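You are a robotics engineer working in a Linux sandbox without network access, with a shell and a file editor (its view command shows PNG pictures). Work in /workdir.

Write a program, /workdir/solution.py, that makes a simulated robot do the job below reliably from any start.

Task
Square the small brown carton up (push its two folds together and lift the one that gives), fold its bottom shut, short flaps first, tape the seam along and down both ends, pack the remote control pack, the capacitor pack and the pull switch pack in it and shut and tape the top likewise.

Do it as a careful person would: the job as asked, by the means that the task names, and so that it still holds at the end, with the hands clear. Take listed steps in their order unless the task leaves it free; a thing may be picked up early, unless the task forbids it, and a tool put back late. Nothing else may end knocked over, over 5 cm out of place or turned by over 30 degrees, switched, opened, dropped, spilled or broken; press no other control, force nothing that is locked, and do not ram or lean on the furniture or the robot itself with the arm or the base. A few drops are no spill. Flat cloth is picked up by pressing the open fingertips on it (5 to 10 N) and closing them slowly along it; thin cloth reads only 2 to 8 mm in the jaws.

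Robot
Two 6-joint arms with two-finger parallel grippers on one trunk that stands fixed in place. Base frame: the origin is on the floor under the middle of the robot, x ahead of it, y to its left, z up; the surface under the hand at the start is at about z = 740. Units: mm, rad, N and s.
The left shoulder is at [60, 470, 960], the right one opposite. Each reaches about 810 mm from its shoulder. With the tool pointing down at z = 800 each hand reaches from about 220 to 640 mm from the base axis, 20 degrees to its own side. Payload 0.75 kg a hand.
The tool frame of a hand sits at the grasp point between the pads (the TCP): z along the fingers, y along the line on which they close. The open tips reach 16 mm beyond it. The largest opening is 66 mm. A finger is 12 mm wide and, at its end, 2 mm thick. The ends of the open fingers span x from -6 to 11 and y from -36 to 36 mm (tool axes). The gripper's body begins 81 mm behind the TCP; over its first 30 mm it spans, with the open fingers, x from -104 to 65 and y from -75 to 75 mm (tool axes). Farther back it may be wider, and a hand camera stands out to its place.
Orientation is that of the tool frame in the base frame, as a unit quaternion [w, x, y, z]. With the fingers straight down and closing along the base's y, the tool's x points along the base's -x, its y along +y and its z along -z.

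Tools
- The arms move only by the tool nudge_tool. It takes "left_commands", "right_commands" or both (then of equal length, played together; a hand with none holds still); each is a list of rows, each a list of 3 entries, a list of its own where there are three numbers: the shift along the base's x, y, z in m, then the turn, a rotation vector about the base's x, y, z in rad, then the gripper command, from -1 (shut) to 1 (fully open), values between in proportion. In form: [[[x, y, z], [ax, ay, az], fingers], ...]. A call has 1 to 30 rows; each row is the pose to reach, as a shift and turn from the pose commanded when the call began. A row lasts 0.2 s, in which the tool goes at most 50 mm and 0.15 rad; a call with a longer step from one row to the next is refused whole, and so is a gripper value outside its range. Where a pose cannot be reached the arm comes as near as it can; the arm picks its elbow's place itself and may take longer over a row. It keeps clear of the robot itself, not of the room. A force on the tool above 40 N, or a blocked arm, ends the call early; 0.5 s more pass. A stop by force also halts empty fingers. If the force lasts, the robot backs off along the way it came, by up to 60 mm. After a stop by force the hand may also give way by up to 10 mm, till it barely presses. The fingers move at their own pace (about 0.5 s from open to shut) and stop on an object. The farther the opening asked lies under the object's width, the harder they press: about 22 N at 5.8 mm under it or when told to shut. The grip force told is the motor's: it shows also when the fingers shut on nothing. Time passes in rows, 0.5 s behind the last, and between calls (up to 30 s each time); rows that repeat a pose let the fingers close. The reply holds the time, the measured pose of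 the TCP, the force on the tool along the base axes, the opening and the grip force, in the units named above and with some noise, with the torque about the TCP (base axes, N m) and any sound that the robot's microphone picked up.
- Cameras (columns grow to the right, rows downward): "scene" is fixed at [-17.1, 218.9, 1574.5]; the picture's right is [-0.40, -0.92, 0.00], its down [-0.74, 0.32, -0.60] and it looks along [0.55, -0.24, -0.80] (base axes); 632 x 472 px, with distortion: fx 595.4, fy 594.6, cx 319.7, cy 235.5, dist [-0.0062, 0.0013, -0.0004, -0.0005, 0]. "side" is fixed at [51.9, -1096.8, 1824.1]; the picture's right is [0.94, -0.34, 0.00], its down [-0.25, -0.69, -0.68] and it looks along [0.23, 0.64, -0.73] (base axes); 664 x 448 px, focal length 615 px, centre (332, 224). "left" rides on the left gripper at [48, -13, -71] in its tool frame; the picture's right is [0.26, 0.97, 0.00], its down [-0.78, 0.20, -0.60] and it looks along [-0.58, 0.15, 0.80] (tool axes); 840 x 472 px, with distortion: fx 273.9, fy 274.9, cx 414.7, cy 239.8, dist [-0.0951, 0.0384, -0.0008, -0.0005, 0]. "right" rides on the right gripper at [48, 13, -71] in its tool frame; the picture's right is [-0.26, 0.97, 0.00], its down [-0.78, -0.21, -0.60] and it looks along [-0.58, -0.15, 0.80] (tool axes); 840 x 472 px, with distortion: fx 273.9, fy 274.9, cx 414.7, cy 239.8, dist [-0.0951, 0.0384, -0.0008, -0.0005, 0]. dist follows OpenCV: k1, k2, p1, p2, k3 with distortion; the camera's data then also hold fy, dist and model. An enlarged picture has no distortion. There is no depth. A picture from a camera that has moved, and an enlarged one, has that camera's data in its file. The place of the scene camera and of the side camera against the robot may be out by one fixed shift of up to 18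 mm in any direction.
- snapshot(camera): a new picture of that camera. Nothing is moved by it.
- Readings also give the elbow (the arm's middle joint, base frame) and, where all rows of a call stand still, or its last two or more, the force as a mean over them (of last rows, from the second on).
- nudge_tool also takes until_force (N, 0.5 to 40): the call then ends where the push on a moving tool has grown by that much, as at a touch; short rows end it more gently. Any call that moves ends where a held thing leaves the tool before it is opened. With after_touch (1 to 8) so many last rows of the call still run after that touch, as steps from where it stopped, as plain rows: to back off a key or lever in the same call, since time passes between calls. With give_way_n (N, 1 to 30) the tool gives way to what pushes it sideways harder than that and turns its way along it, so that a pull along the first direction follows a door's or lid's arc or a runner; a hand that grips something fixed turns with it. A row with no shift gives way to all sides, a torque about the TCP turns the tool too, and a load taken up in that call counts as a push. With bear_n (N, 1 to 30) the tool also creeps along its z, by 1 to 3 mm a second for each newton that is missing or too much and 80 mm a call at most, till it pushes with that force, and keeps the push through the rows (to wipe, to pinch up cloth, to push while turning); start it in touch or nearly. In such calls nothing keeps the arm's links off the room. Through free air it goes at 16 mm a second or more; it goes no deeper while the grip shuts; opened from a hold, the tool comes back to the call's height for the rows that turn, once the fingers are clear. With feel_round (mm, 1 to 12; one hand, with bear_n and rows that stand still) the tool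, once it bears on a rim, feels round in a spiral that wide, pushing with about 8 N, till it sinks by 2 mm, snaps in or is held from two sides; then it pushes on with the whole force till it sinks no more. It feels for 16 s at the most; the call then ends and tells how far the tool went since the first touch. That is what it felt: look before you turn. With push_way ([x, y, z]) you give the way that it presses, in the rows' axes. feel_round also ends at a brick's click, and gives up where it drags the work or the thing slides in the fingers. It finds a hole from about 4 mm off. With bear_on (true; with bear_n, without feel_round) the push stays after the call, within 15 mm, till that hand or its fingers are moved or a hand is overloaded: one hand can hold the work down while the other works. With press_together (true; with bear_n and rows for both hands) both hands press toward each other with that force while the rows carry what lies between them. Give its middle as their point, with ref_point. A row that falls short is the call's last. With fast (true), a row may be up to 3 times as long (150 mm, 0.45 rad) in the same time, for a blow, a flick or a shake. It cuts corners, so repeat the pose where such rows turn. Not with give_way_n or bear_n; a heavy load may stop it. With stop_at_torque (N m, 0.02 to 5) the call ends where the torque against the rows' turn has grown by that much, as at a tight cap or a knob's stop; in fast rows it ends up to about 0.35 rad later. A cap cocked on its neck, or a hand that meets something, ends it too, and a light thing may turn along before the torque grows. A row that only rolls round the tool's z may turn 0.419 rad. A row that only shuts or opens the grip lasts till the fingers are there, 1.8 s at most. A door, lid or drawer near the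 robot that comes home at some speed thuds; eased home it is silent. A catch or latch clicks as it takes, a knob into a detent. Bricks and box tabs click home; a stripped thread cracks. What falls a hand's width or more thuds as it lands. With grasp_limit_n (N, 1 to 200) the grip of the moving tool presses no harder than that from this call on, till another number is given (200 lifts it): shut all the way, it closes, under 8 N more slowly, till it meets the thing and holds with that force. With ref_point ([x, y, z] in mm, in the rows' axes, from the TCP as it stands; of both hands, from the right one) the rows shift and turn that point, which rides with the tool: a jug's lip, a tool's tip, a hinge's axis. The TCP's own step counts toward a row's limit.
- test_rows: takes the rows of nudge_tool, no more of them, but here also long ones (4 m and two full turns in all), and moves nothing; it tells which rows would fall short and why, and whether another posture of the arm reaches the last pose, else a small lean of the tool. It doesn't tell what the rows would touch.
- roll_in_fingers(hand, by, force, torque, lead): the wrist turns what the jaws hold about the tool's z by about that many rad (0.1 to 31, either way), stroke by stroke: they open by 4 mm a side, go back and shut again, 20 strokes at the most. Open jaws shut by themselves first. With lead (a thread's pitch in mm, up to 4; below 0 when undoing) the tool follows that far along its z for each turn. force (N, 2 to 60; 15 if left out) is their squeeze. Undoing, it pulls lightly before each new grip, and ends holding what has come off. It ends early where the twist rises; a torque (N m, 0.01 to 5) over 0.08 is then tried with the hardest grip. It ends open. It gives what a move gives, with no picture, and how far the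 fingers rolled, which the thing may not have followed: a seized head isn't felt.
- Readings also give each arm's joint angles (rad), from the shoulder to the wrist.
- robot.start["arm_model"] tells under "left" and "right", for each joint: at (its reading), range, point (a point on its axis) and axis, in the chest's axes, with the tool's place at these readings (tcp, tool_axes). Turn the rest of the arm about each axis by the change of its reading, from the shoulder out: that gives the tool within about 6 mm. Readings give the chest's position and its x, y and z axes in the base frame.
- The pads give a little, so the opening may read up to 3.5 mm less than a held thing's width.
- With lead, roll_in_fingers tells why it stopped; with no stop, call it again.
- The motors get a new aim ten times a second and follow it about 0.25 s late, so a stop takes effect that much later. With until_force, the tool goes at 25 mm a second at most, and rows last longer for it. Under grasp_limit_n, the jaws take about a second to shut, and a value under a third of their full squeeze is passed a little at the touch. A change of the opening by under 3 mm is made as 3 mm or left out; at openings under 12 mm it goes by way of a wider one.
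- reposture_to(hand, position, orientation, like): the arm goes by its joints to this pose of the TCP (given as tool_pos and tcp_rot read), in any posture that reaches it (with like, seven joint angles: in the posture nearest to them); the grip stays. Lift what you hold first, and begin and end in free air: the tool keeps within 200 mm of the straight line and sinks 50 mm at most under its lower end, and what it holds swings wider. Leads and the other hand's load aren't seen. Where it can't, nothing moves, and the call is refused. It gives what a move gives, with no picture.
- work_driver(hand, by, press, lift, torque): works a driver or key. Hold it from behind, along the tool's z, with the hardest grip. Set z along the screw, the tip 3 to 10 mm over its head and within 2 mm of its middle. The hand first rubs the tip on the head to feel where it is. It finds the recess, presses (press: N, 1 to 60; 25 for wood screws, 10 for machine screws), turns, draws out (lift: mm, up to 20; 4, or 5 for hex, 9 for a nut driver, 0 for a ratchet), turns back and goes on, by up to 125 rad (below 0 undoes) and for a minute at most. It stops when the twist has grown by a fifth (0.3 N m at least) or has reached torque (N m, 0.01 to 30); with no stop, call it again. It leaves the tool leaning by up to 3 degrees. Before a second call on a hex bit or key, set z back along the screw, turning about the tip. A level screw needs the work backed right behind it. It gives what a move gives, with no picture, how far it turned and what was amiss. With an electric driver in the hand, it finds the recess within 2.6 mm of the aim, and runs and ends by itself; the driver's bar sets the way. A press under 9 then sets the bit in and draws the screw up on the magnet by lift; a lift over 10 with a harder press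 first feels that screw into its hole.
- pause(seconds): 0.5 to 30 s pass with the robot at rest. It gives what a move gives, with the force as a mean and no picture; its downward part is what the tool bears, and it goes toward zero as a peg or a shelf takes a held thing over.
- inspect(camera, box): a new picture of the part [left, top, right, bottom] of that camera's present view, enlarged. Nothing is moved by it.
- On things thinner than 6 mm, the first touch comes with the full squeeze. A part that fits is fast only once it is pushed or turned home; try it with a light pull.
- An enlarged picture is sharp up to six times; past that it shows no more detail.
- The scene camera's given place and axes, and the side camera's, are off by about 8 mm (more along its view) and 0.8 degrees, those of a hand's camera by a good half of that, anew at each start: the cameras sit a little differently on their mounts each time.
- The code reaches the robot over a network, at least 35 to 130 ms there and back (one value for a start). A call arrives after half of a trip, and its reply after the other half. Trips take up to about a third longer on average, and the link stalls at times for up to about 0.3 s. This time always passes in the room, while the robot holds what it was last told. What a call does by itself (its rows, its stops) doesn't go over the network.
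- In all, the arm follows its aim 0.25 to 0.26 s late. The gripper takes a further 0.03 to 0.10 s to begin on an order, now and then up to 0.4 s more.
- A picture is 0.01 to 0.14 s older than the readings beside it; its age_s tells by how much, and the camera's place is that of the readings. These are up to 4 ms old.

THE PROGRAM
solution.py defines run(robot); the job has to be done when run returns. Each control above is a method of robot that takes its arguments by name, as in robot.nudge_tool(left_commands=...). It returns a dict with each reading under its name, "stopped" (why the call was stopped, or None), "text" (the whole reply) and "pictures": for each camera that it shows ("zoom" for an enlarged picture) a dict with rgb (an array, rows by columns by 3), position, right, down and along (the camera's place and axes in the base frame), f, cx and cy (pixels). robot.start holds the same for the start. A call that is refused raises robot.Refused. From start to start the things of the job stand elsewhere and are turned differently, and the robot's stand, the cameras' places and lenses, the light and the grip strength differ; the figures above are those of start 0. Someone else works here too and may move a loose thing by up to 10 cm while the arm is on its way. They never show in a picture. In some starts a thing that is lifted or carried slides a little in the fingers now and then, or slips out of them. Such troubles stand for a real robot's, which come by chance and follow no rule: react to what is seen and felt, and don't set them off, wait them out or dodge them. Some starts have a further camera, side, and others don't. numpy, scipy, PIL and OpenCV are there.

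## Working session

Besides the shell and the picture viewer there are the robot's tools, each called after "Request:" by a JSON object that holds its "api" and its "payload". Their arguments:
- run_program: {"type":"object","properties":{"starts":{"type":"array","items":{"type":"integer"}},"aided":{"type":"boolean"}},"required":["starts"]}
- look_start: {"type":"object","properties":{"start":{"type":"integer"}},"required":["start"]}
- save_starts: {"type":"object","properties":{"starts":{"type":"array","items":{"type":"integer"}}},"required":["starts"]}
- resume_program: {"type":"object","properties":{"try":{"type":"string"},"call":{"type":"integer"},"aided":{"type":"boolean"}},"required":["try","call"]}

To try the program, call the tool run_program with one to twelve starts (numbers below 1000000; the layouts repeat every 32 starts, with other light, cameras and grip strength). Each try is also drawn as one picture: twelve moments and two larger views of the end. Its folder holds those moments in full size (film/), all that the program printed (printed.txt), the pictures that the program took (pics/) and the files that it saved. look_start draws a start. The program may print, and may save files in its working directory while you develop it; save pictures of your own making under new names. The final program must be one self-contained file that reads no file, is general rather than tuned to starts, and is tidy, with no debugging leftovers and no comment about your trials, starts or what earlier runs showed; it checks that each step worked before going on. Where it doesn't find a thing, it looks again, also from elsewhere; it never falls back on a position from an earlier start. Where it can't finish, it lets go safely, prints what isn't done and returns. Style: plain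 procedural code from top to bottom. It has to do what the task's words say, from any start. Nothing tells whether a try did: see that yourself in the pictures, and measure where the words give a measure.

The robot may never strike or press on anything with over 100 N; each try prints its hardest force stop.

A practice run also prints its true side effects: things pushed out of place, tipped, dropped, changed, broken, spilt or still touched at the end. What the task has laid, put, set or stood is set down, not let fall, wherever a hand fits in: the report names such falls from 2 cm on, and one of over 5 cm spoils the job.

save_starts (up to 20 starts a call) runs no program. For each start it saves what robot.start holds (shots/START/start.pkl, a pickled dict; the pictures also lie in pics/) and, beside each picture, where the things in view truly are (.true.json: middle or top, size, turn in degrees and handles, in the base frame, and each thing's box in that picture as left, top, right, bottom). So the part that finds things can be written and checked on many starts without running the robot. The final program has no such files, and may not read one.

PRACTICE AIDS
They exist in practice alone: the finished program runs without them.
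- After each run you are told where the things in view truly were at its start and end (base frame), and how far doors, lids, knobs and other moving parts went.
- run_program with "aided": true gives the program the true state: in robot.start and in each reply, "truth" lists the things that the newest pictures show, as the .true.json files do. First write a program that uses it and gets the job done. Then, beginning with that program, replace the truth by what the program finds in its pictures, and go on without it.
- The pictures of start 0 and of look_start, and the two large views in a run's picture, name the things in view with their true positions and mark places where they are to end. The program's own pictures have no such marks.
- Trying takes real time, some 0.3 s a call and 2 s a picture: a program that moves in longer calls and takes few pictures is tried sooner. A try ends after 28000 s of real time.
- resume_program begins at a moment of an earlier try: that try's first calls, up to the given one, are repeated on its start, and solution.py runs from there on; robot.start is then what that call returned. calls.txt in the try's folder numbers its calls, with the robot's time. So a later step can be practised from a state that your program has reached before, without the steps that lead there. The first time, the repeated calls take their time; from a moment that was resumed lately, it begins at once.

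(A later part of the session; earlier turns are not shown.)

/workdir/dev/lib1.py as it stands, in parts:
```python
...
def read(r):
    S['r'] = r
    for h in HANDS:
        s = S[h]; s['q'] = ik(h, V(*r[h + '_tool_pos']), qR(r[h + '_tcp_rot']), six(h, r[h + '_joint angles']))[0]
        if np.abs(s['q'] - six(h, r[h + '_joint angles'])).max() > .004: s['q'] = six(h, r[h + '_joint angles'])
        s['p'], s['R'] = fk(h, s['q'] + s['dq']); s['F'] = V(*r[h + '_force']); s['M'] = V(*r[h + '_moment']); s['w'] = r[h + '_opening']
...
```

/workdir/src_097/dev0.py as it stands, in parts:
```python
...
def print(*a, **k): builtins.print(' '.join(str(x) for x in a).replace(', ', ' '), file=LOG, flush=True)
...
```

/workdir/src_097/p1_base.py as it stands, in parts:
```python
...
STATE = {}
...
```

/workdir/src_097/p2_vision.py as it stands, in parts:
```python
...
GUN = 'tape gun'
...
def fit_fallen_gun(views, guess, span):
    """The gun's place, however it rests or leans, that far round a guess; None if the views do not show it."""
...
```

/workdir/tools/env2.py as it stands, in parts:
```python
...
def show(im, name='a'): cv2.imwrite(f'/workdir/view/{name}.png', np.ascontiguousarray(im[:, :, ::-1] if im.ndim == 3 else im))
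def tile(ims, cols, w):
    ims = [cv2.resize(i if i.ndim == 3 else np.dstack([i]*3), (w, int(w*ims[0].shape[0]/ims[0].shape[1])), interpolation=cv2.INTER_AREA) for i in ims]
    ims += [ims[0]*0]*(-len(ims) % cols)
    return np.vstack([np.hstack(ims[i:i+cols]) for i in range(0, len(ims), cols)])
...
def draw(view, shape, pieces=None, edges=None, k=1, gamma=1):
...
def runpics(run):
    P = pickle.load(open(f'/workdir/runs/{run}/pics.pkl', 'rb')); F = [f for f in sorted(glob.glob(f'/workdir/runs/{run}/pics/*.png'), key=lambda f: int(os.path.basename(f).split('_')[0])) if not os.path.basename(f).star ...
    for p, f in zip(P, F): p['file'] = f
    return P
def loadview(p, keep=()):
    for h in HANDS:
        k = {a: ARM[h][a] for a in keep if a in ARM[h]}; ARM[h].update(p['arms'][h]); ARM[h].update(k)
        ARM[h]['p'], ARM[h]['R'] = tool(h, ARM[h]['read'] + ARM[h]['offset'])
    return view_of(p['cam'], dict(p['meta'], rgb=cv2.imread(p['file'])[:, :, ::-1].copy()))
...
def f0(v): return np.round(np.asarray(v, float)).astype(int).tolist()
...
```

Request:
{"api": "run_program", "payload": {"starts": [2,21,10,13], "aided": true}}

```text
start 2: the program ran to its end; ended at 1330 s after 738 calls; force stops 0; side effects: none; picture: runs/097_start2/film.png
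truly, at the start (base frame, mm): remote control pack middle [560.0, -170.0, 755.0], turned -112.0 degrees; small brown carton inside top [349.0, 31.0, 818.0], turned -92.0 degrees; capacitor pack middle [584.0, -300.0, 759.0], turned -99.0 degrees; pull switch pack middle [496.0, -300.0, 757.0], turned -83.0 degrees; small brown carton left bottom flap middle [310.0, 68.0, 748.0], turned to 0.0 degrees (shut 90.0, open 0.0); small brown carton left wall middle [395.0, 64.0, 748.0], turned to 2.0 degrees (shut 90.0, open 0.0); small brown carton front bottom flap middle [304.0, 33.0, 742.0], turned to 0.0 degrees (shut 90.0, open 0.0); small brown carton left top flap middle [480.0, 61.0, 748.0], turned to 0.0 degrees (shut 90.0, open 0.0); small brown carton front top flap middle [482.0, 26.0, 742.0], turned to 0.0 degrees (shut 90.0, open 0.0); small brown carton back bottom flap middle [298.0, -117.0, 751.0], turned to 0.0 degrees (shut 90.0, open 0.0); small brown carton back wall middle [387.0, -120.0, 751.0], turned to 178.0 degrees (shut 90.0, open 0.0); small brown carton right wall middle [385.0, -156.0, 744.0], turned to 2.0 degrees (shut 90.0, open 0.0); small brown carton right bottom flap middle [300.0, -152.0, 744.0], turned to -0.0 degrees (shut 90.0, open 0.0); small brown carton right top flap middle [470.0, -159.0, 744.0], turned to -0.0 degrees (shut 90.0, open 0.0); small brown carton back top flap middle [475.0, -124.0, 751.0], turned to 0.0 degrees (shut 90.0, open 0.0); red tape gun middle [404.0, 278.0, 769.0], turned 25.0 degrees
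truly, at the end (base frame, mm): small brown carton middle [361.0, -28.0, 866.0], turned -152.0 degrees; remote control pack middle [560.0, -170.0, 755.0], turned -112.0 degrees; small brown carton inside top [398.0, -95.0, 911.0], turned -152.0 degrees; capacitor pack middle [584.0, -300.0, 759.0], turned -99.0 degrees; pull switch pack middle [496.0, -300.0, 757.0], turned -83.0 degrees; small brown carton right bottom flap middle [332.0, -130.0, 913.0], turned to 90.7 degrees (shut 90.0, open 0.0); small brown carton back bottom flap middle [415.0, -130.0, 917.0], turned to 90.4 degrees (shut 90.0, open 0.0); small brown carton right wall middle [299.0, -148.0, 866.0], turned to 89.7 degrees (shut 90.0, open 0.0); small brown carton back wall middle [433.0, -164.0, 866.0], turned to 90.3 degrees (shut 90.0, open 0.0); red tape gun middle [407.0, 280.0, 769.0], turned 24.0 degrees; small brown carton front bottom flap middle [379.0, -61.0, 917.0], turned to 90.3 degrees (shut 90.0, open 0.0); small brown carton right top flap middle [299.0, -148.0, 782.0], turned to -0.0 degrees (shut 90.0, open 0.0); small brown carton left bottom flap middle [462.0, -61.0, 913.0], turned to 90.7 degrees (shut 90.0, open 0.0); small brown carton back top flap middle [433.0, -163.0, 778.0], turned to 1.5 degrees (shut 90.0, open 0.0); small brown carton left wall middle [496.0, -43.0, 866.0], turned to 89.7 degrees (shut 90.0, open 0.0); small brown carton front top flap middle [361.0, -27.0, 778.0], turned to -0.4 degrees (shut 90.0, open 0.0)
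truly, parts that move: small brown carton left bottom flap turns from 90 (shut) to 0 (open) degrees: 0 at the start, -0.4 to 140.9 on the way, 90.7 at the end; small brown carton left wall turns from 90 (shut) to 0 (open) degrees: 2 at the start, 2 to 135 on the way, 89.7 at the end; small brown carton front bottom flap turns from 90 (shut) to 0 (open) degrees: 0 at the start, 0 to 90.4 on the way, 90.3 at the end; small brown carton left top flap turns from 90 (shut) to 0 (open) degrees: 0 at the start, 0 to 0 on the way, 0 at the end; small brown carton front top flap turns from 90 (shut) to 0 (open) degrees: 0 at the start, -5.2 to 0.3 on the way, -0.4 at the end; small brown carton back bottom flap turns from 90 (shut) to 0 (open) degrees: 0 at the start, 0 to 90.4 on the way, 90.4 at the end; small brown carton back wall turns from 90 (shut) to 0 (open) degrees: 178 at the start, 45 to 178 on the way, 90.3 at the end; small brown carton right wall turns from 90 (shut) to 0 (open) degrees: 2 at the start, 2 to 135 on the way, 89.7 at the end

start 21: the program ran to its end; ended at 608 s after 315 calls; force stops 0; side effects: tape gun on the floor; picture: runs/097_start21/film.png
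truly, at the start (base frame, mm): small brown carton middle [396.0, 124.0, 742.0], turned -98.0 degrees; remote control pack middle [629.0, -77.0, 755.0], turned -84.0 degrees; small brown carton inside top [352.0, 130.0, 818.0], turned -98.0 degrees; capacitor pack middle [625.0, -253.0, 759.0], turned -76.0 degrees; pull switch pack middle [506.0, -250.0, 757.0], turned -81.0 degrees; small brown carton left wall middle [400.0, 159.0, 748.0], turned to 2.0 degrees (shut 90.0, open 0.0); small brown carton left bottom flap middle [316.0, 171.0, 748.0], turned to 0.0 degrees (shut 90.0, open 0.0); small brown carton front bottom flap middle [308.0, 136.0, 742.0], turned to 0.0 degrees (shut 90.0, open 0.0); small brown carton left top flap middle [485.0, 148.0, 748.0], turned to 0.0 degrees (shut 90.0, open 0.0); small brown carton front top flap middle [484.0, 112.0, 742.0], turned to 0.0 degrees (shut 90.0, open 0.0); small brown carton back wall middle [376.0, -24.0, 751.0], turned to 178.0 degrees (shut 90.0, open 0.0); small brown carton back bottom flap middle [287.0, -12.0, 751.0], turned to 0.0 degrees (shut 90.0, open 0.0); small brown carton back top flap middle [464.0, -36.0, 751.0], turned to 0.0 degrees (shut 90.0, open 0.0); small brown carton right wall middle [371.0, -59.0, 744.0], turned to 2.0 degrees (shut 90.0, open 0.0); red tape gun middle [468.0, 365.0, 769.0], turned 16.0 degrees; small brown carton right bottom flap middle [287.0, -48.0, 744.0], turned to -0.0 degrees (shut 90.0, open 0.0)
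truly, at the end (base frame, mm): small brown carton middle [415.0, -65.0, 866.0], turned -159.0 degrees; remote control pack middle [629.0, -77.0, 755.0], turned -84.0 degrees; small brown carton inside top [442.0, -137.0, 911.0], turned -159.0 degrees; capacitor pack middle [625.0, -253.0, 759.0], turned -76.0 degrees; pull switch pack middle [506.0, -250.0, 757.0], turned -81.0 degrees; small brown carton right bottom flap middle [373.0, -163.0, 913.0], turned to 90.4 degrees (shut 90.0, open 0.0); small brown carton right wall middle [337.0, -177.0, 866.0], turned to 90.0 degrees (shut 90.0, open 0.0); small brown carton back bottom flap middle [456.0, -173.0, 917.0], turned to 90.3 degrees (shut 90.0, open 0.0); small brown carton back wall middle [469.0, -209.0, 866.0], turned to 90.0 degrees (shut 90.0, open 0.0); small brown carton front bottom flap middle [428.0, -101.0, 917.0], turned to 90.3 degrees (shut 90.0, open 0.0); small brown carton right top flap middle [337.0, -177.0, 782.0], turned to 0.0 degrees (shut 90.0, open 0.0); small brown carton left bottom flap middle [511.0, -111.0, 913.0], turned to 90.4 degrees (shut 90.0, open 0.0); small brown carton back top flap middle [469.0, -208.0, 778.0], turned to 1.6 degrees (shut 90.0, open 0.0); small brown carton left wall middle [546.0, -98.0, 866.0], turned to 90.0 degrees (shut 90.0, open 0.0); small brown carton front top flap middle [414.0, -65.0, 778.0], turned to -1.3 degrees (shut 90.0, open 0.0); small brown carton left top flap middle [547.0, -98.0, 782.0], turned to -0.0 degrees (shut 90.0, open 0.0)
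truly, parts that move: small brown carton left wall turns from 90 (shut) to 0 (open) degrees: 2 at the start, 2 to 135 on the way, 90 at the end; small brown carton left bottom flap turns from 90 (shut) to 0 (open) degrees: 0 at the start, 0 to 141 on the way, 90.4 at the end; small brown carton front bottom flap turns from 90 (shut) to 0 (open) degrees: 0 at the start, 0 to 90.4 on the way, 90.3 at the end; small brown carton left top flap turns from 90 (shut) to 0 (open) degrees: 0 at the start, 0 to 0 on the way, -0 at the end; small brown carton front top flap turns from 90 (shut) to 0 (open) degrees: 0 at the start, -5.3 to 0.4 on the way, -1.3 at the end; small brown carton back wall turns from 90 (shut) to 0 (open) degrees: 178 at the start, 45 to 178 on the way, 90 at the end; small brown carton back bottom flap turns from 90 (shut) to 0 (open) degrees: 0 at the start, 0 to 90.4 on the way, 90.3 at the end; small brown carton back top flap turns from 90 (shut) to 0 (open) degrees: 0 at the start, -0.7 to 6 on the way, 1.6 at the end

start 10: the program ran to its end; ended at 1247 s after 710 calls; force stops 0; side effects: none; picture: runs/097_start10/film.png
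truly, at the start (base frame, mm): small brown carton middle [329.0, 128.0, 742.0], turned -81.0 degrees; remote control pack middle [557.0, 46.0, 755.0], turned -95.0 degrees; small brown carton inside top [284.0, 121.0, 818.0], turned -81.0 degrees; capacitor pack middle [559.0, -139.0, 759.0], turned -79.0 degrees; pull switch pack middle [468.0, -195.0, 757.0], turned -74.0 degrees; small brown carton left top flap middle [407.0, 176.0, 748.0], turned to 0.0 degrees (shut 90.0, open 0.0); small brown carton left wall middle [323.0, 162.0, 748.0], turned to 2.0 degrees (shut 90.0, open 0.0); small brown carton front top flap middle [416.0, 142.0, 742.0], turned to 0.0 degrees (shut 90.0, open 0.0); small brown carton back bottom flap middle [265.0, -34.0, 751.0], turned to 0.0 degrees (shut 90.0, open 0.0); small brown carton left bottom flap middle [239.0, 149.0, 748.0], turned to 0.0 degrees (shut 90.0, open 0.0); small brown carton back wall middle [352.0, -20.0, 751.0], turned to 178.0 degrees (shut 90.0, open 0.0); small brown carton front bottom flap middle [241.0, 114.0, 742.0], turned to 0.0 degrees (shut 90.0, open 0.0); small brown carton back top flap middle [440.0, -6.0, 751.0], turned to 0.0 degrees (shut 90.0, open 0.0); red tape gun middle [402.0, 418.0, 769.0], turned 19.0 degrees; carton leaflet middle [767.0, 78.0, 873.0], turned -104.0 degrees
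truly, at the end (base frame, mm): small brown carton middle [330.0, -23.0, 866.0], turned -156.0 degrees; remote control pack middle [566.0, 45.0, 755.0], turned -89.0 degrees; small brown carton inside top [361.0, -93.0, 911.0], turned -156.0 degrees; capacitor pack middle [559.0, -139.0, 759.0], turned -79.0 degrees; pull switch pack middle [468.0, -195.0, 757.0], turned -74.0 degrees; small brown carton back bottom flap middle [375.0, -129.0, 917.0], turned to 90.3 degrees (shut 90.0, open 0.0); small brown carton right bottom flap middle [293.0, -124.0, 913.0], turned to 90.0 degrees (shut 90.0, open 0.0); small brown carton back wall middle [391.0, -164.0, 866.0], turned to 91.0 degrees (shut 90.0, open 0.0); small brown carton right wall middle [258.0, -139.0, 866.0], turned to 89.0 degrees (shut 90.0, open 0.0); small brown carton front bottom flap middle [346.0, -58.0, 917.0], turned to 90.2 degrees (shut 90.0, open 0.0); small brown carton left bottom flap middle [428.0, -63.0, 913.0], turned to 90.0 degrees (shut 90.0, open 0.0); small brown carton back top flap middle [390.0, -163.0, 778.0], turned to 1.5 degrees (shut 90.0, open 0.0); small brown carton right top flap middle [258.0, -139.0, 782.0], turned to 0.0 degrees (shut 90.0, open 0.0); small brown carton left wall middle [463.0, -48.0, 866.0], turned to 89.0 degrees (shut 90.0, open 0.0); red tape gun middle [525.0, 183.0, 769.0], turned 78.0 degrees; small brown carton front top flap middle [330.0, -23.0, 778.0], turned to 0.1 degrees (shut 90.0, open 0.0)
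truly, parts that move: small brown carton left top flap turns from 90 (shut) to 0 (open) degrees: 0 at the start, 0 to 0 on the way, 0 at the end; small brown carton left wall turns from 90 (shut) to 0 (open) degrees: 2 at the start, 2 to 135 on the way, 89 at the end; small brown carton front top flap turns from 90 (shut) to 0 (open) degrees: 0 at the start, -3.3 to 0.8 on the way, 0.1 at the end; small brown carton back bottom flap turns from 90 (shut) to 0 (open) degrees: 0 at the start, -0.9 to 90.3 on the way, 90.3 at the end; small brown carton left bottom flap turns from 90 (shut) to 0 (open) degrees: 0 at the start, -1.4 to 141.3 on the way, 90 at the end; small brown carton back wall turns from 90 (shut) to 0 (open) degrees: 178 at the start, 45 to 178 on the way, 91 at the end; small brown carton front bottom flap turns from 90 (shut) to 0 (open) degrees: 0 at the start, -1.2 to 90.3 on the way, 90.2 at the end; small brown carton back top flap turns from 90 (shut) to 0 (open) degrees: 0 at the start, -0.1 to 4.1 on the way, 1.5 at the end

start 13: the program ran to its end; ended at 488 s after 258 calls; force stops 0; side effects: none; picture: runs/097_start13/film.png
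truly, at the start (base frame, mm): small brown carton middle [429.0, 34.0, 742.0], turned -107.0 degrees; remote control pack middle [582.0, -145.0, 755.0], turned -66.0 degrees; small brown carton inside top [387.0, 47.0, 818.0], turned -107.0 degrees; capacitor pack middle [600.0, -299.0, 759.0], turned -84.0 degrees; pull switch pack middle [522.0, -299.0, 757.0], turned -90.0 degrees; small brown carton right wall middle [375.0, -143.0, 744.0], turned to 2.0 degrees (shut 90.0, open 0.0); small brown carton right top flap middle [456.0, -168.0, 744.0], turned to -0.0 degrees (shut 90.0, open 0.0); small brown carton left bottom flap middle [359.0, 92.0, 748.0], turned to 0.0 degrees (shut 90.0, open 0.0); small brown carton back wall middle [385.0, -109.0, 751.0], turned to 178.0 degrees (shut 90.0, open 0.0); small brown carton back top flap middle [470.0, -136.0, 751.0], turned to 0.0 degrees (shut 90.0, open 0.0); small brown carton front bottom flap middle [344.0, 60.0, 742.0], turned to 0.0 degrees (shut 90.0, open 0.0); small brown carton right bottom flap middle [294.0, -118.0, 744.0], turned to -0.0 degrees (shut 90.0, open 0.0); small brown carton back bottom flap middle [300.0, -83.0, 751.0], turned to 0.0 degrees (shut 90.0, open 0.0); small brown carton left wall middle [440.0, 67.0, 748.0], turned to 2.0 degrees (shut 90.0, open 0.0); red tape gun middle [418.0, 262.0, 769.0], turned 5.0 degrees; small brown carton left top flap middle [521.0, 42.0, 748.0], turned to 0.0 degrees (shut 90.0, open 0.0)
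truly, at the end (base frame, mm): small brown carton middle [428.0, -95.0, 866.0], turned 173.0 degrees; remote control pack middle [582.0, -145.0, 755.0], turned -66.0 degrees; small brown carton inside top [419.0, -172.0, 911.0], turned 173.0 degrees; capacitor pack middle [600.0, -299.0, 759.0], turned -84.0 degrees; pull switch pack middle [524.0, -305.0, 757.0], turned -90.0 degrees; small brown carton back bottom flap middle [415.0, -210.0, 917.0], turned to 90.4 degrees (shut 90.0, open 0.0); small brown carton right bottom flap middle [346.0, -162.0, 913.0], turned to 91.1 degrees (shut 90.0, open 0.0); small brown carton back wall middle [411.0, -248.0, 866.0], turned to 89.6 degrees (shut 90.0, open 0.0); small brown carton right wall middle [308.0, -158.0, 866.0], turned to 90.4 degrees (shut 90.0, open 0.0); small brown carton front bottom flap middle [424.0, -133.0, 917.0], turned to 90.4 degrees (shut 90.0, open 0.0); small brown carton left bottom flap middle [493.0, -181.0, 913.0], turned to 91.1 degrees (shut 90.0, open 0.0); small brown carton back top flap middle [411.0, -248.0, 778.0], turned to 0.8 degrees (shut 90.0, open 0.0); red tape gun middle [276.0, 188.0, 768.0], turned 67.0 degrees; small brown carton left wall middle [530.0, -186.0, 866.0], turned to 90.4 degrees (shut 90.0, open 0.0); small brown carton right top flap middle [308.0, -158.0, 782.0], turned to 0.0 degrees (shut 90.0, open 0.0); small brown carton left top flap middle [530.0, -186.0, 782.0], turned to -0.0 degrees (shut 90.0, open 0.0)
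truly, parts that move: small brown carton right wall turns from 90 (shut) to 0 (open) degrees: 2 at the start, 2 to 135 on the way, 90.4 at the end; small brown carton right top flap turns from 90 (shut) to 0 (open) degrees: -0 at the start, -0 to -0 on the way, 0 at the end; small brown carton left bottom flap turns from 90 (shut) to 0 (open) degrees: 0 at the start, -0.6 to 140.9 on the way, 91.1 at the end; small brown carton back wall turns from 90 (shut) to 0 (open) degrees: 178 at the start, 45 to 178 on the way, 89.6 at the end; small brown carton back top flap turns from 90 (shut) to 0 (open) degrees: 0 at the start, -1.4 to 5.6 on the way, 0.8 at the end; small brown carton front bottom flap turns from 90 (shut) to 0 (open) degrees: 0 at the start, 0 to 90.4 on the way, 90.4 at the end; small brown carton right bottom flap turns from 90 (shut) to 0 (open) degrees: -0 at the start, -4.2 to 140.7 on the way, 91.1 at the end; small brown carton back bottom flap turns from 90 (shut) to 0 (open) degrees: 0 at the start, 0 to 90.4 on the way, 90.4 at the end
```

```bash
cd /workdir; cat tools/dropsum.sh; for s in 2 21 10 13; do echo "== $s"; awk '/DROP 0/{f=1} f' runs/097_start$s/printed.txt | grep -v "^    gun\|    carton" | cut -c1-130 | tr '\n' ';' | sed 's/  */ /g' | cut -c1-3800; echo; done
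```

```text
#!/bin/bash
cd /workdir; for R in runs/$1_*; do echo "== $R"; sed -n '/^DROP 0/,$p' $R/log.txt | grep -vE "^    carton.*m0.[0-9]*$|^    gun 4|take_gun call|heard: thud|back_off call" | sed -E 's/^([0-9]+) ([a-z_]+) call ([0-9]+) t [0-9]+.*/\2#\1@\3/; s/^ +/ /; s/While trying to put the tape gun back/!!/; s/found tape/f/; s/stopped in row ([0-9]+) \(left hand\): /r\1 /g' | cut -c1-110 | tr '\n' ' ' | sed 's/DROP/\nDROP/g'; echo; done
== 2

== 21

== 10

== 13
```

```bash
cd /workdir; tools/dropsum.sh 097 | cut -c1-1500
```

```text
== runs/097_start10

== runs/097_start13

DROP 0 [357 230 1177]  poor look [431 -87 59 89 88 89 83 90] 0.16  poor look [447 -98 41 93 83 89 80 90] 0.17  poor look [375 -87 56 95 89 93 86 90] 0.16  poor look [436 -104 56 90 81 89 88 90] 0.2 Stopped: the carton is not to be made out. Not done: drops. END call 258 t 488 real 608 
== runs/097_start2

DROP 0 [335 211 1154]  f [262 208 67 178 -3] true [265 211 767] 66 t176  f [261 209 67 178 -3] true [265 211 767] 66 t176 fetch_gun#12@243  f [320 292 67 178 -3] true [324 292 769] 67 t180  f [322 291 68 178 -3] true [324 292 769] 67 t180 fetch_gun#13@263  f [411 279 26 0 0] true [411 279 769] 24 t0  HOME off [7 2 -1] call 286 
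DROP 1 [335 212 1154]  f [336 209 95 -90 49] true [339 210 827] 94 t90 fetch_gun#16@320 !!: the fingers missed the tape gun  f [331 289 95 -98 25] true [331 288 817] 95 t90 fetch_gun#18@342 !!: the fingers missed the tape gun  f [330 312 95 -96 24] true [330 312 817] 94 t90 fetch_gun#20@364 !!: the fingers missed the tape gun  f [325 252 91 -90 -20] true [327 254 789] 91 t90 fetch_gun#22@384  f [397 253 85 0 0] true [399 252 769] 84 t0 fetch_gun#23@399  f [405 278 25 0 0] true [405 278 769] 24 t0  HOME off [1 1 -1] call 421 
DROP 2 [349 234 1125]  f [220 90 84 178 -3] true [222 92 767] 84 t176  f [219 90 84 178 -3] true [222 92 767] 84 t176 fetch_gun#26@460  f [300 172 84 178 -3] true [304 171 769] 84 t180  f [301 171 85 178 -3] true [304 171 769] 84 t180 fetch_gun#27@479  f [405 278 27 0 0] true [405 278 769] 25 t0  HOME off [1 1 0] call 501 
DROP 3 [384 267 1110]  f [456 212 88 0 0] true [458 211 769] 86 t0 fetch_gun#30@535  f [405 276 25 0 0] true [405 277 769] 24 t0  HOME off [1 0 -1] call 557 
DROP 4 [382 264 1129]  carton [393 -85 33 88 90 90 78 88] m0.65 | off [0 3 0 -2 0 0 -12 -2] dz 0  f [468 166 46 0 0] true [468 164 769] 45 t0  f [467 165 46 0 0] true [468 164 769] 45 t0 fetch_gun#33@594  carton [392 -87 34 89 93 91 79 88] m0.70 | off [-1 0 1 -1 3 0 -11 -2] dz 0  f [406 277 24 0 0] true [408 278 769] 23 t0  HOME off [4 1 -2] call 616 
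DROP 5 [395 277 1126]  carton [392 -88 33 89 93 91 79 88] m0.72 | off [-1 1 0 -1 2 0 -12 -2] dz 0  f [483 193 77 0 0] true [485 191 769] 76 t0  f [484 191 77 0 0] true [485 191 769] 76 t0 fetch_gun#36@653  carton [392 -89 34 89 93 91 79 88] m0.68 | off [-1 0 1 -1 3 0 -12 -2] dz 0  f [405 278 25 0 0] true [407 278 769] 24 t0  HOME off [3 1 -1] call 676 
DROP 6 [406 284 1126]  carton [397 -94 29 89 93 91 80 88] m0.73 | off [0 2 0 -1 2 0 -11 -2] dz 0  f [476 182 75 0 0] true [477 180 769] 73 t0  f [476 181 75 0 0] true [477 180 769] 73 t0 fetch_gun#39@713  carton [396 -95 29 89 92 91 79 88] m0.74 | off [-1 1 0 -1 2 1 -11 -3] dz 0  f [406 280 25 0 0] true [407 280 769] 24 t0  HOME off [3 3 -1] call 736 END call 738 t 1330 real 1508 
== runs/097_start21

DROP 0 [398 277 1157]  f [516 234 120 0 0] true [514 233 769] 120 t0  f [517 236 120 0 0] true [514 233 769] 120 t0 fetch_gun#12@244  f [483 367 15 0 0] true [479 365 769] 15 t0  HOME off [6 -1 -1] call 266 
DROP 1 [351 225 1171]  poor look [430 -89 65 88 82 90 81 90] 0.19  poor look [437 -97 55 85 80 90 70 90] 0.15  poor look [433 -102 57 85 82 90 84 90] 0.22  poor look [436 -79 54 83 82 90 80 90] 0.24 Stopped: the carton is not to be made out. Not done: drops. END call 315 t 608 real 735 
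```

```bash
cd /workdir; grep -v "^    carton.*m0.[0-9]*$" runs/097_start10/log.txt | sed -E 's/^ +/ /' | cut -c1-140 | tr '\n' ';' | cut -c1-4500; echo; grep -c . runs/097_start10/trace.txt
```

```text
survey [342 55 100] gauge [1.6 0.9 0.5] edge 195.0 [-2 1 1 0] [1 3 0 0] [3 2 0 0] [2 1 -1 0];01 slide_flat call 43 t 67 [350 75 90];02 open_carton call 58 t 92 0;03 quarter_turn call 80 t 146 0 90 0 0 20;04 drag call 97 t 181 [333 20 41];05 fold_short_flaps call 115 t 209 0;06 fold_long_flaps call 132 t 255;07 take_gun call 147 t 284; gun 48 [-51 -17 -17] off [0 2 7];08 run_tape call 163 t 314 0; gun 48 [-54 -17 -15] off [3 1 -2];09 put_gun_back call 190 t 374; seam 11; end + ############..; end - ############..;10 take_gun call 208 t 407; gun 49 [-50 -17 -17] off [-1 1 7]; STOP 224 stopped in row 12 (left hand): the held thing left the tool; the commanded pose is now the measured ; 224 heard: thud; drop: an arm was stopped: stopped in row 12 (left hand): the held ;11 back_off call 226 t 434; found tape [394 271 100 -90 -20] true [391 270 789] 99 t90;12 fetch_gun call 241 t 451 0; carton [334 3 36 90 82 89 81 90] m0.73 | off [2 0 -1 0 -8 -1 -9 0] dz 0; found tape [467 285 100 0 0] true [465 281 769] 99 t0;13 fetch_gun call 257 t 473 1; poor look [341 -3 26 93 87 89 82 90] 0.4; found tape [407 420 21 0 0] true [404 418 769] 20 t0; HOME off [-1 -2 0] call 283;14 take_gun call 283 t 526; gun 48 [-51 -17 -16] off [0 4 5];DROP 1 [400 273 1149]; 301 heard: thud;15 back_off call 302 t 560; found tape [419 219 57 -90 49] true [414 217 827] 58 t90;16 fetch_gun call 317 t 576 0;While trying to put the tape gun back: the fingers missed the tape gun;17 back_off call 323 t 590; found tape [442 223 60 -90 -20] true [438 222 789] 60 t90;18 fetch_gun call 338 t 607 1; found tape [505 179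 28 0 0] true [500 177 769] 26 t0;19 fetch_gun call 353 t 631 2; found tape [409 422 21 0 0] true [407 419 769] 20 t0; HOME off [2 -1 0] call 376;20 take_gun call 376 t 680; gun 48 [-50 -17 -17] off [0 3 2];DROP 2 [401 273 1161]; 394 heard: thud;21 back_off call 395 t 715; carton [346 -59 28 88 83 89 81 90] m0.79 | off [-1 3 1 -1 -8 -1 -9 0] dz 0; found tape [301 122 72 178 -3] true [299 122 767] 72 t176; found tape [300 123 72 178 -3] true [299 122 767] 72 t176;22 fetch_gun call 414 t 737 0; found tape [412 422 22 0 0] true [409 418 769] 21 t0; HOME off [4 -2 1] call 437;23 take_gun call 437 t 791; gun 48 [-48 -17 -15] off [0 3 12];DROP 3 [346 226 1124]; 455 heard: thud;24 back_off call 456 t 826; carton [351 -66 29 88 84 89 80 90] m0.65 | off [0 3 1 0 -6 -1 -11 0] dz 0; found tape [403 137 42 0 0] true [398 135 769] 40 t0; found tape [401 137 42 0 0] true [398 135 769] 40 t0;25 fetch_gun call 475 t 847 0; carton [351 -66 29 88 84 89 77 89] m0.68 | off [0 3 0 0 -7 -1 -14 -1] dz 0; found tape [408 421 21 0 0] true [406 419 769] 20 t0; HOME off [1 -1 0] call 498;26 take_gun call 498 t 894; gun 48 [-46 -17 -15] off [0 2 10];DROP 4 [336 212 1151]; 517 heard: thud;27 back_off call 518 t 929; carton [361 -90 25 88 84 89 72 89] m0.64 | off [-1 3 0 -1 -7 -1 -18 -1] dz 0; found tape [359 36 30 0 0] true [354 35 769] 28 t0; found tape [358 36 30 0 0] true [354 35 769] 28 t0;28 fetch_gun call 537 t 951 0; carton [361 -90 25 88 82 89 72 89] m0.65 | off [-1 3 1 -1 -9 -1 -18 -1] dz 0; found tape [318 118 29 0 0] true [316 117 769] 28 t0;29 fetch_gun call 553 t 980 1; carton [361 -90 25 88 83 89 72 89] m0.66 | off [-1 3 1 -1 -8 -1 -18 -1] dz 0; found tape [415 418 21 0 0] true [413 416 769] 20 t0; HOME off [8 -4 0] call 576;30 take_gun call 576 t 1030; gun 48 [-50 -17 -16] off [-1 3 5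]; STOP 593 stopped in row 15 (left hand): the held thing left the tool; the commanded pose is now the measured ; 593 heard: thud; drop: an arm was stopped: stopped in row 15 (left hand): the held ;31 back_off call 595 t 1061; carton [361 -90 25 88 82 89 73 89] m0.74 | off [-1 3 0 -1 -9 -1 -18 -1] dz 0; found tape [343 203 90 -90 -20] true [340 202 789] 90 t90; found tape [342 202 90 -90 -20] true [340 202 789] 90 t90;32 fetch_gun call 616 t 1084 0; carton [362 -90 25 88 83 89 72 89] m0.69 | off [0 2 0 -1 -7 -1 -18 -1] dz 0; found tape [422 204 82 0 0] true [419 201 769] 80 t0;33 fetch_gun call 631 t 1106 1; carton [362 -90 25 88 83 89 72 89] m0.72 | off [0 2 0 -1 -7 -1 -18 -1] dz 0; found tape [407 420 21 0 0] true [404 416 769] 20 t0; HOME off [-1 -4 0] call 653;34 take_gun call 653 t 1154; gun 48 [-50 -17 -17] off [-1 1 6];DROP 6 [371 237 1184]; 671 heard: thud;35 back_off call 672 t 1189; carton [362 -90 25 88 83 89 72 89] m0.69 | off [-1 2 1 -1 -7 -1 -18 -1] dz 0; found tape None true [525 183 769] 78 t0;Stopped: the tape gun is not to be seen. Not done: drops.;36 back_off call 7

374
```

View /workdir/runs/097_start21/film.png

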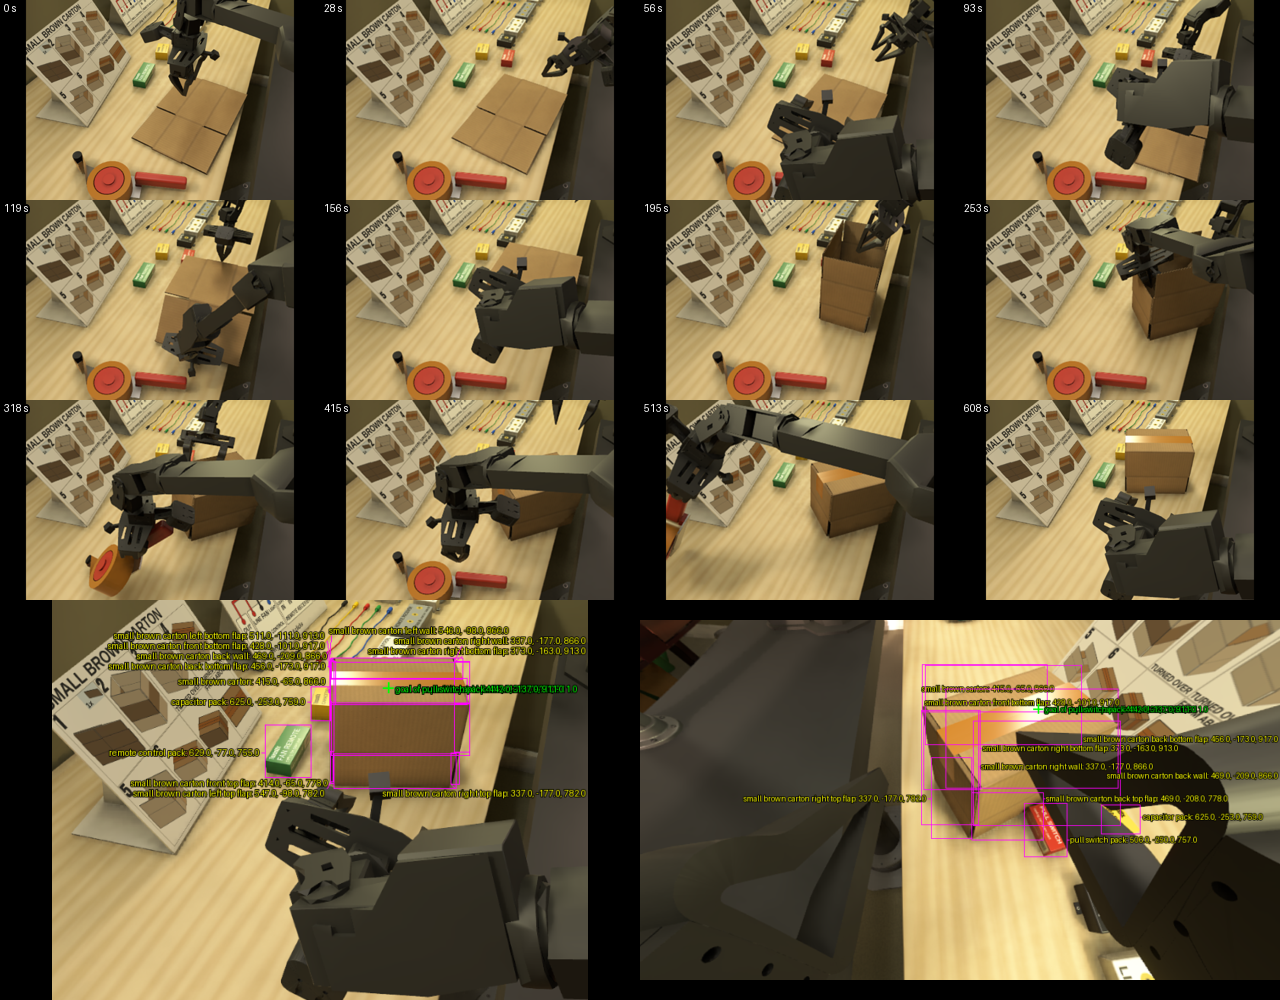

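```bash
cd /workdir; awk '$1>=317 && $1<=324' runs/097_start10/trace.txt | sed -E 's/ c\[[^]]*\] z[0-9]+//' ; awk '$1>=320 && $1<=327' runs/097_start2/trace.txt | sed -E 's/ c\[[^]]*\] z[0-9]+//'
cat > /tmp/vg.py <<'E'
exec(open('/workdir/tools/env2.py').read())
P = [p for p in runpics('097_start10') if p['n'] > 675 and not p['tag']]
ims = []
for p in P:
    STATE.update(p['state']); v = loadview(p); ims.append(draw(v, None))
    print(p['n'], p['cam'], f0(v['position']), f0(STATE['things'][GUN]))
show(tile(ims[:6], 3, 600))
views = [loadview(p) for p in P[:3]]
_min = minimize
def minimize(*a, **k):
    r = _min(*a, **k); print(round(-r.fun, 2), f0(r.x), end=' | '); return r
print(fit_fallen_gun(views, STATE['things'][GUN], 220))
E
python3 /tmp/vg.py
```

```text
318 581 fetch_gun+40 l[352 417 1119] F[3 0 1] w43 GUN[414 217 827] y58 t90
319 583 fetch_gun+40 l[355 152 1054] F[-3 4 -2] w43 GUN[414 217 827] y58 t90
320 584 fetch_gun+41 l[360 156 976] F[0 -1 4] w43 GUN[414 217 827] y58 t90
321 586 fetch_gun+43 l[386 169 923] F[-1 -2 2] w43 GUN[458 264 818] y59 t90
322 586 fetch_gun+44 l[387 169 924] F[-4 4 -1] w43 GUN[459 264 818] y59 t90
323 589 fetch_gun+45 l[390 170 925] F[-1 1 1] w0 GUN[468 275 817] y61 t90
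324 590 back_off+4 l[390 170 925] F[0 0 -1] w0
321 610 fetch_gun+40 l[292 324 1114] F[2 0 3] w43 GUN[339 210 827] y94 t90
322 614 fetch_gun+40 l[332 133 1057] F[-6 9 -5] w43 GUN[339 210 827] y94 t90
323 615 fetch_gun+41 l[340 124 979] F[0 -1 2] w43 GUN[339 210 827] y94 t90
324 616 fetch_gun+42 l[341 124 976] F[-6 8 -2] w43 GUN[339 210 827] y94 t90
325 617 fetch_gun+43 l[337 149 921] F[6 -10 0] w43 GUN[332 270 818] y94 t90
326 618 fetch_gun+44 l[339 150 922] F[4 -8 0] w43 GUN[333 271 818] y95 t90
327 621 fetch_gun+45 l[339 152 923] F[2 -3 -2] w0 GUN[331 287 817] y95 t90
685 left [290, 289, 1200] [389, 249, 0, 0, 0]
687 left [329, 370, 1201] [389, 249, 0, 0, 0]
689 left [291, 350, 1200] [389, 249, 0, 0, 0]
691 left [450, 370, 1201] [389, 249, 0, 0, 0]
694 right [290, -120, 1200] [389, 249, 0, 0, 0]
696 right [329, -120, 1200] [389, 249, 0, 0, 0]
698 right [290, -121, 1200] [389, 249, 0, 0, 0]
700 right [449, -120, 1202] [389, 249, 0, 0, 0]
0.86 [528, 187, 80] | 0.04 [557, 1, 271] | -0.25 [577, 106, 77] | 0.16 [538, 91, 278] | 0.17 [507, 232, 327] | 0.0 [512, 204, 41] | -0.07 [507, 181, 126] | 0.05 [520, 75, 262] | -0.2 [528, 196, 100] | 0.1 [537, 77, 267] | 0.86 [529, 187, 80] | 0.17 [507, 232, 327] | 0.16 [538, 90, 278] | 0.87 [528, 187, 80, -1, 1] | 0.87 [528, 187, 80, -1, 1] | 0.18 [504, 235, 332, -91, 51] | 0.19 [503, 238, 332, -92, 51] | 0.16 [538, 89, 278, 177, -3] | 0.16 [538, 89, 278, 177, -3] | None
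```

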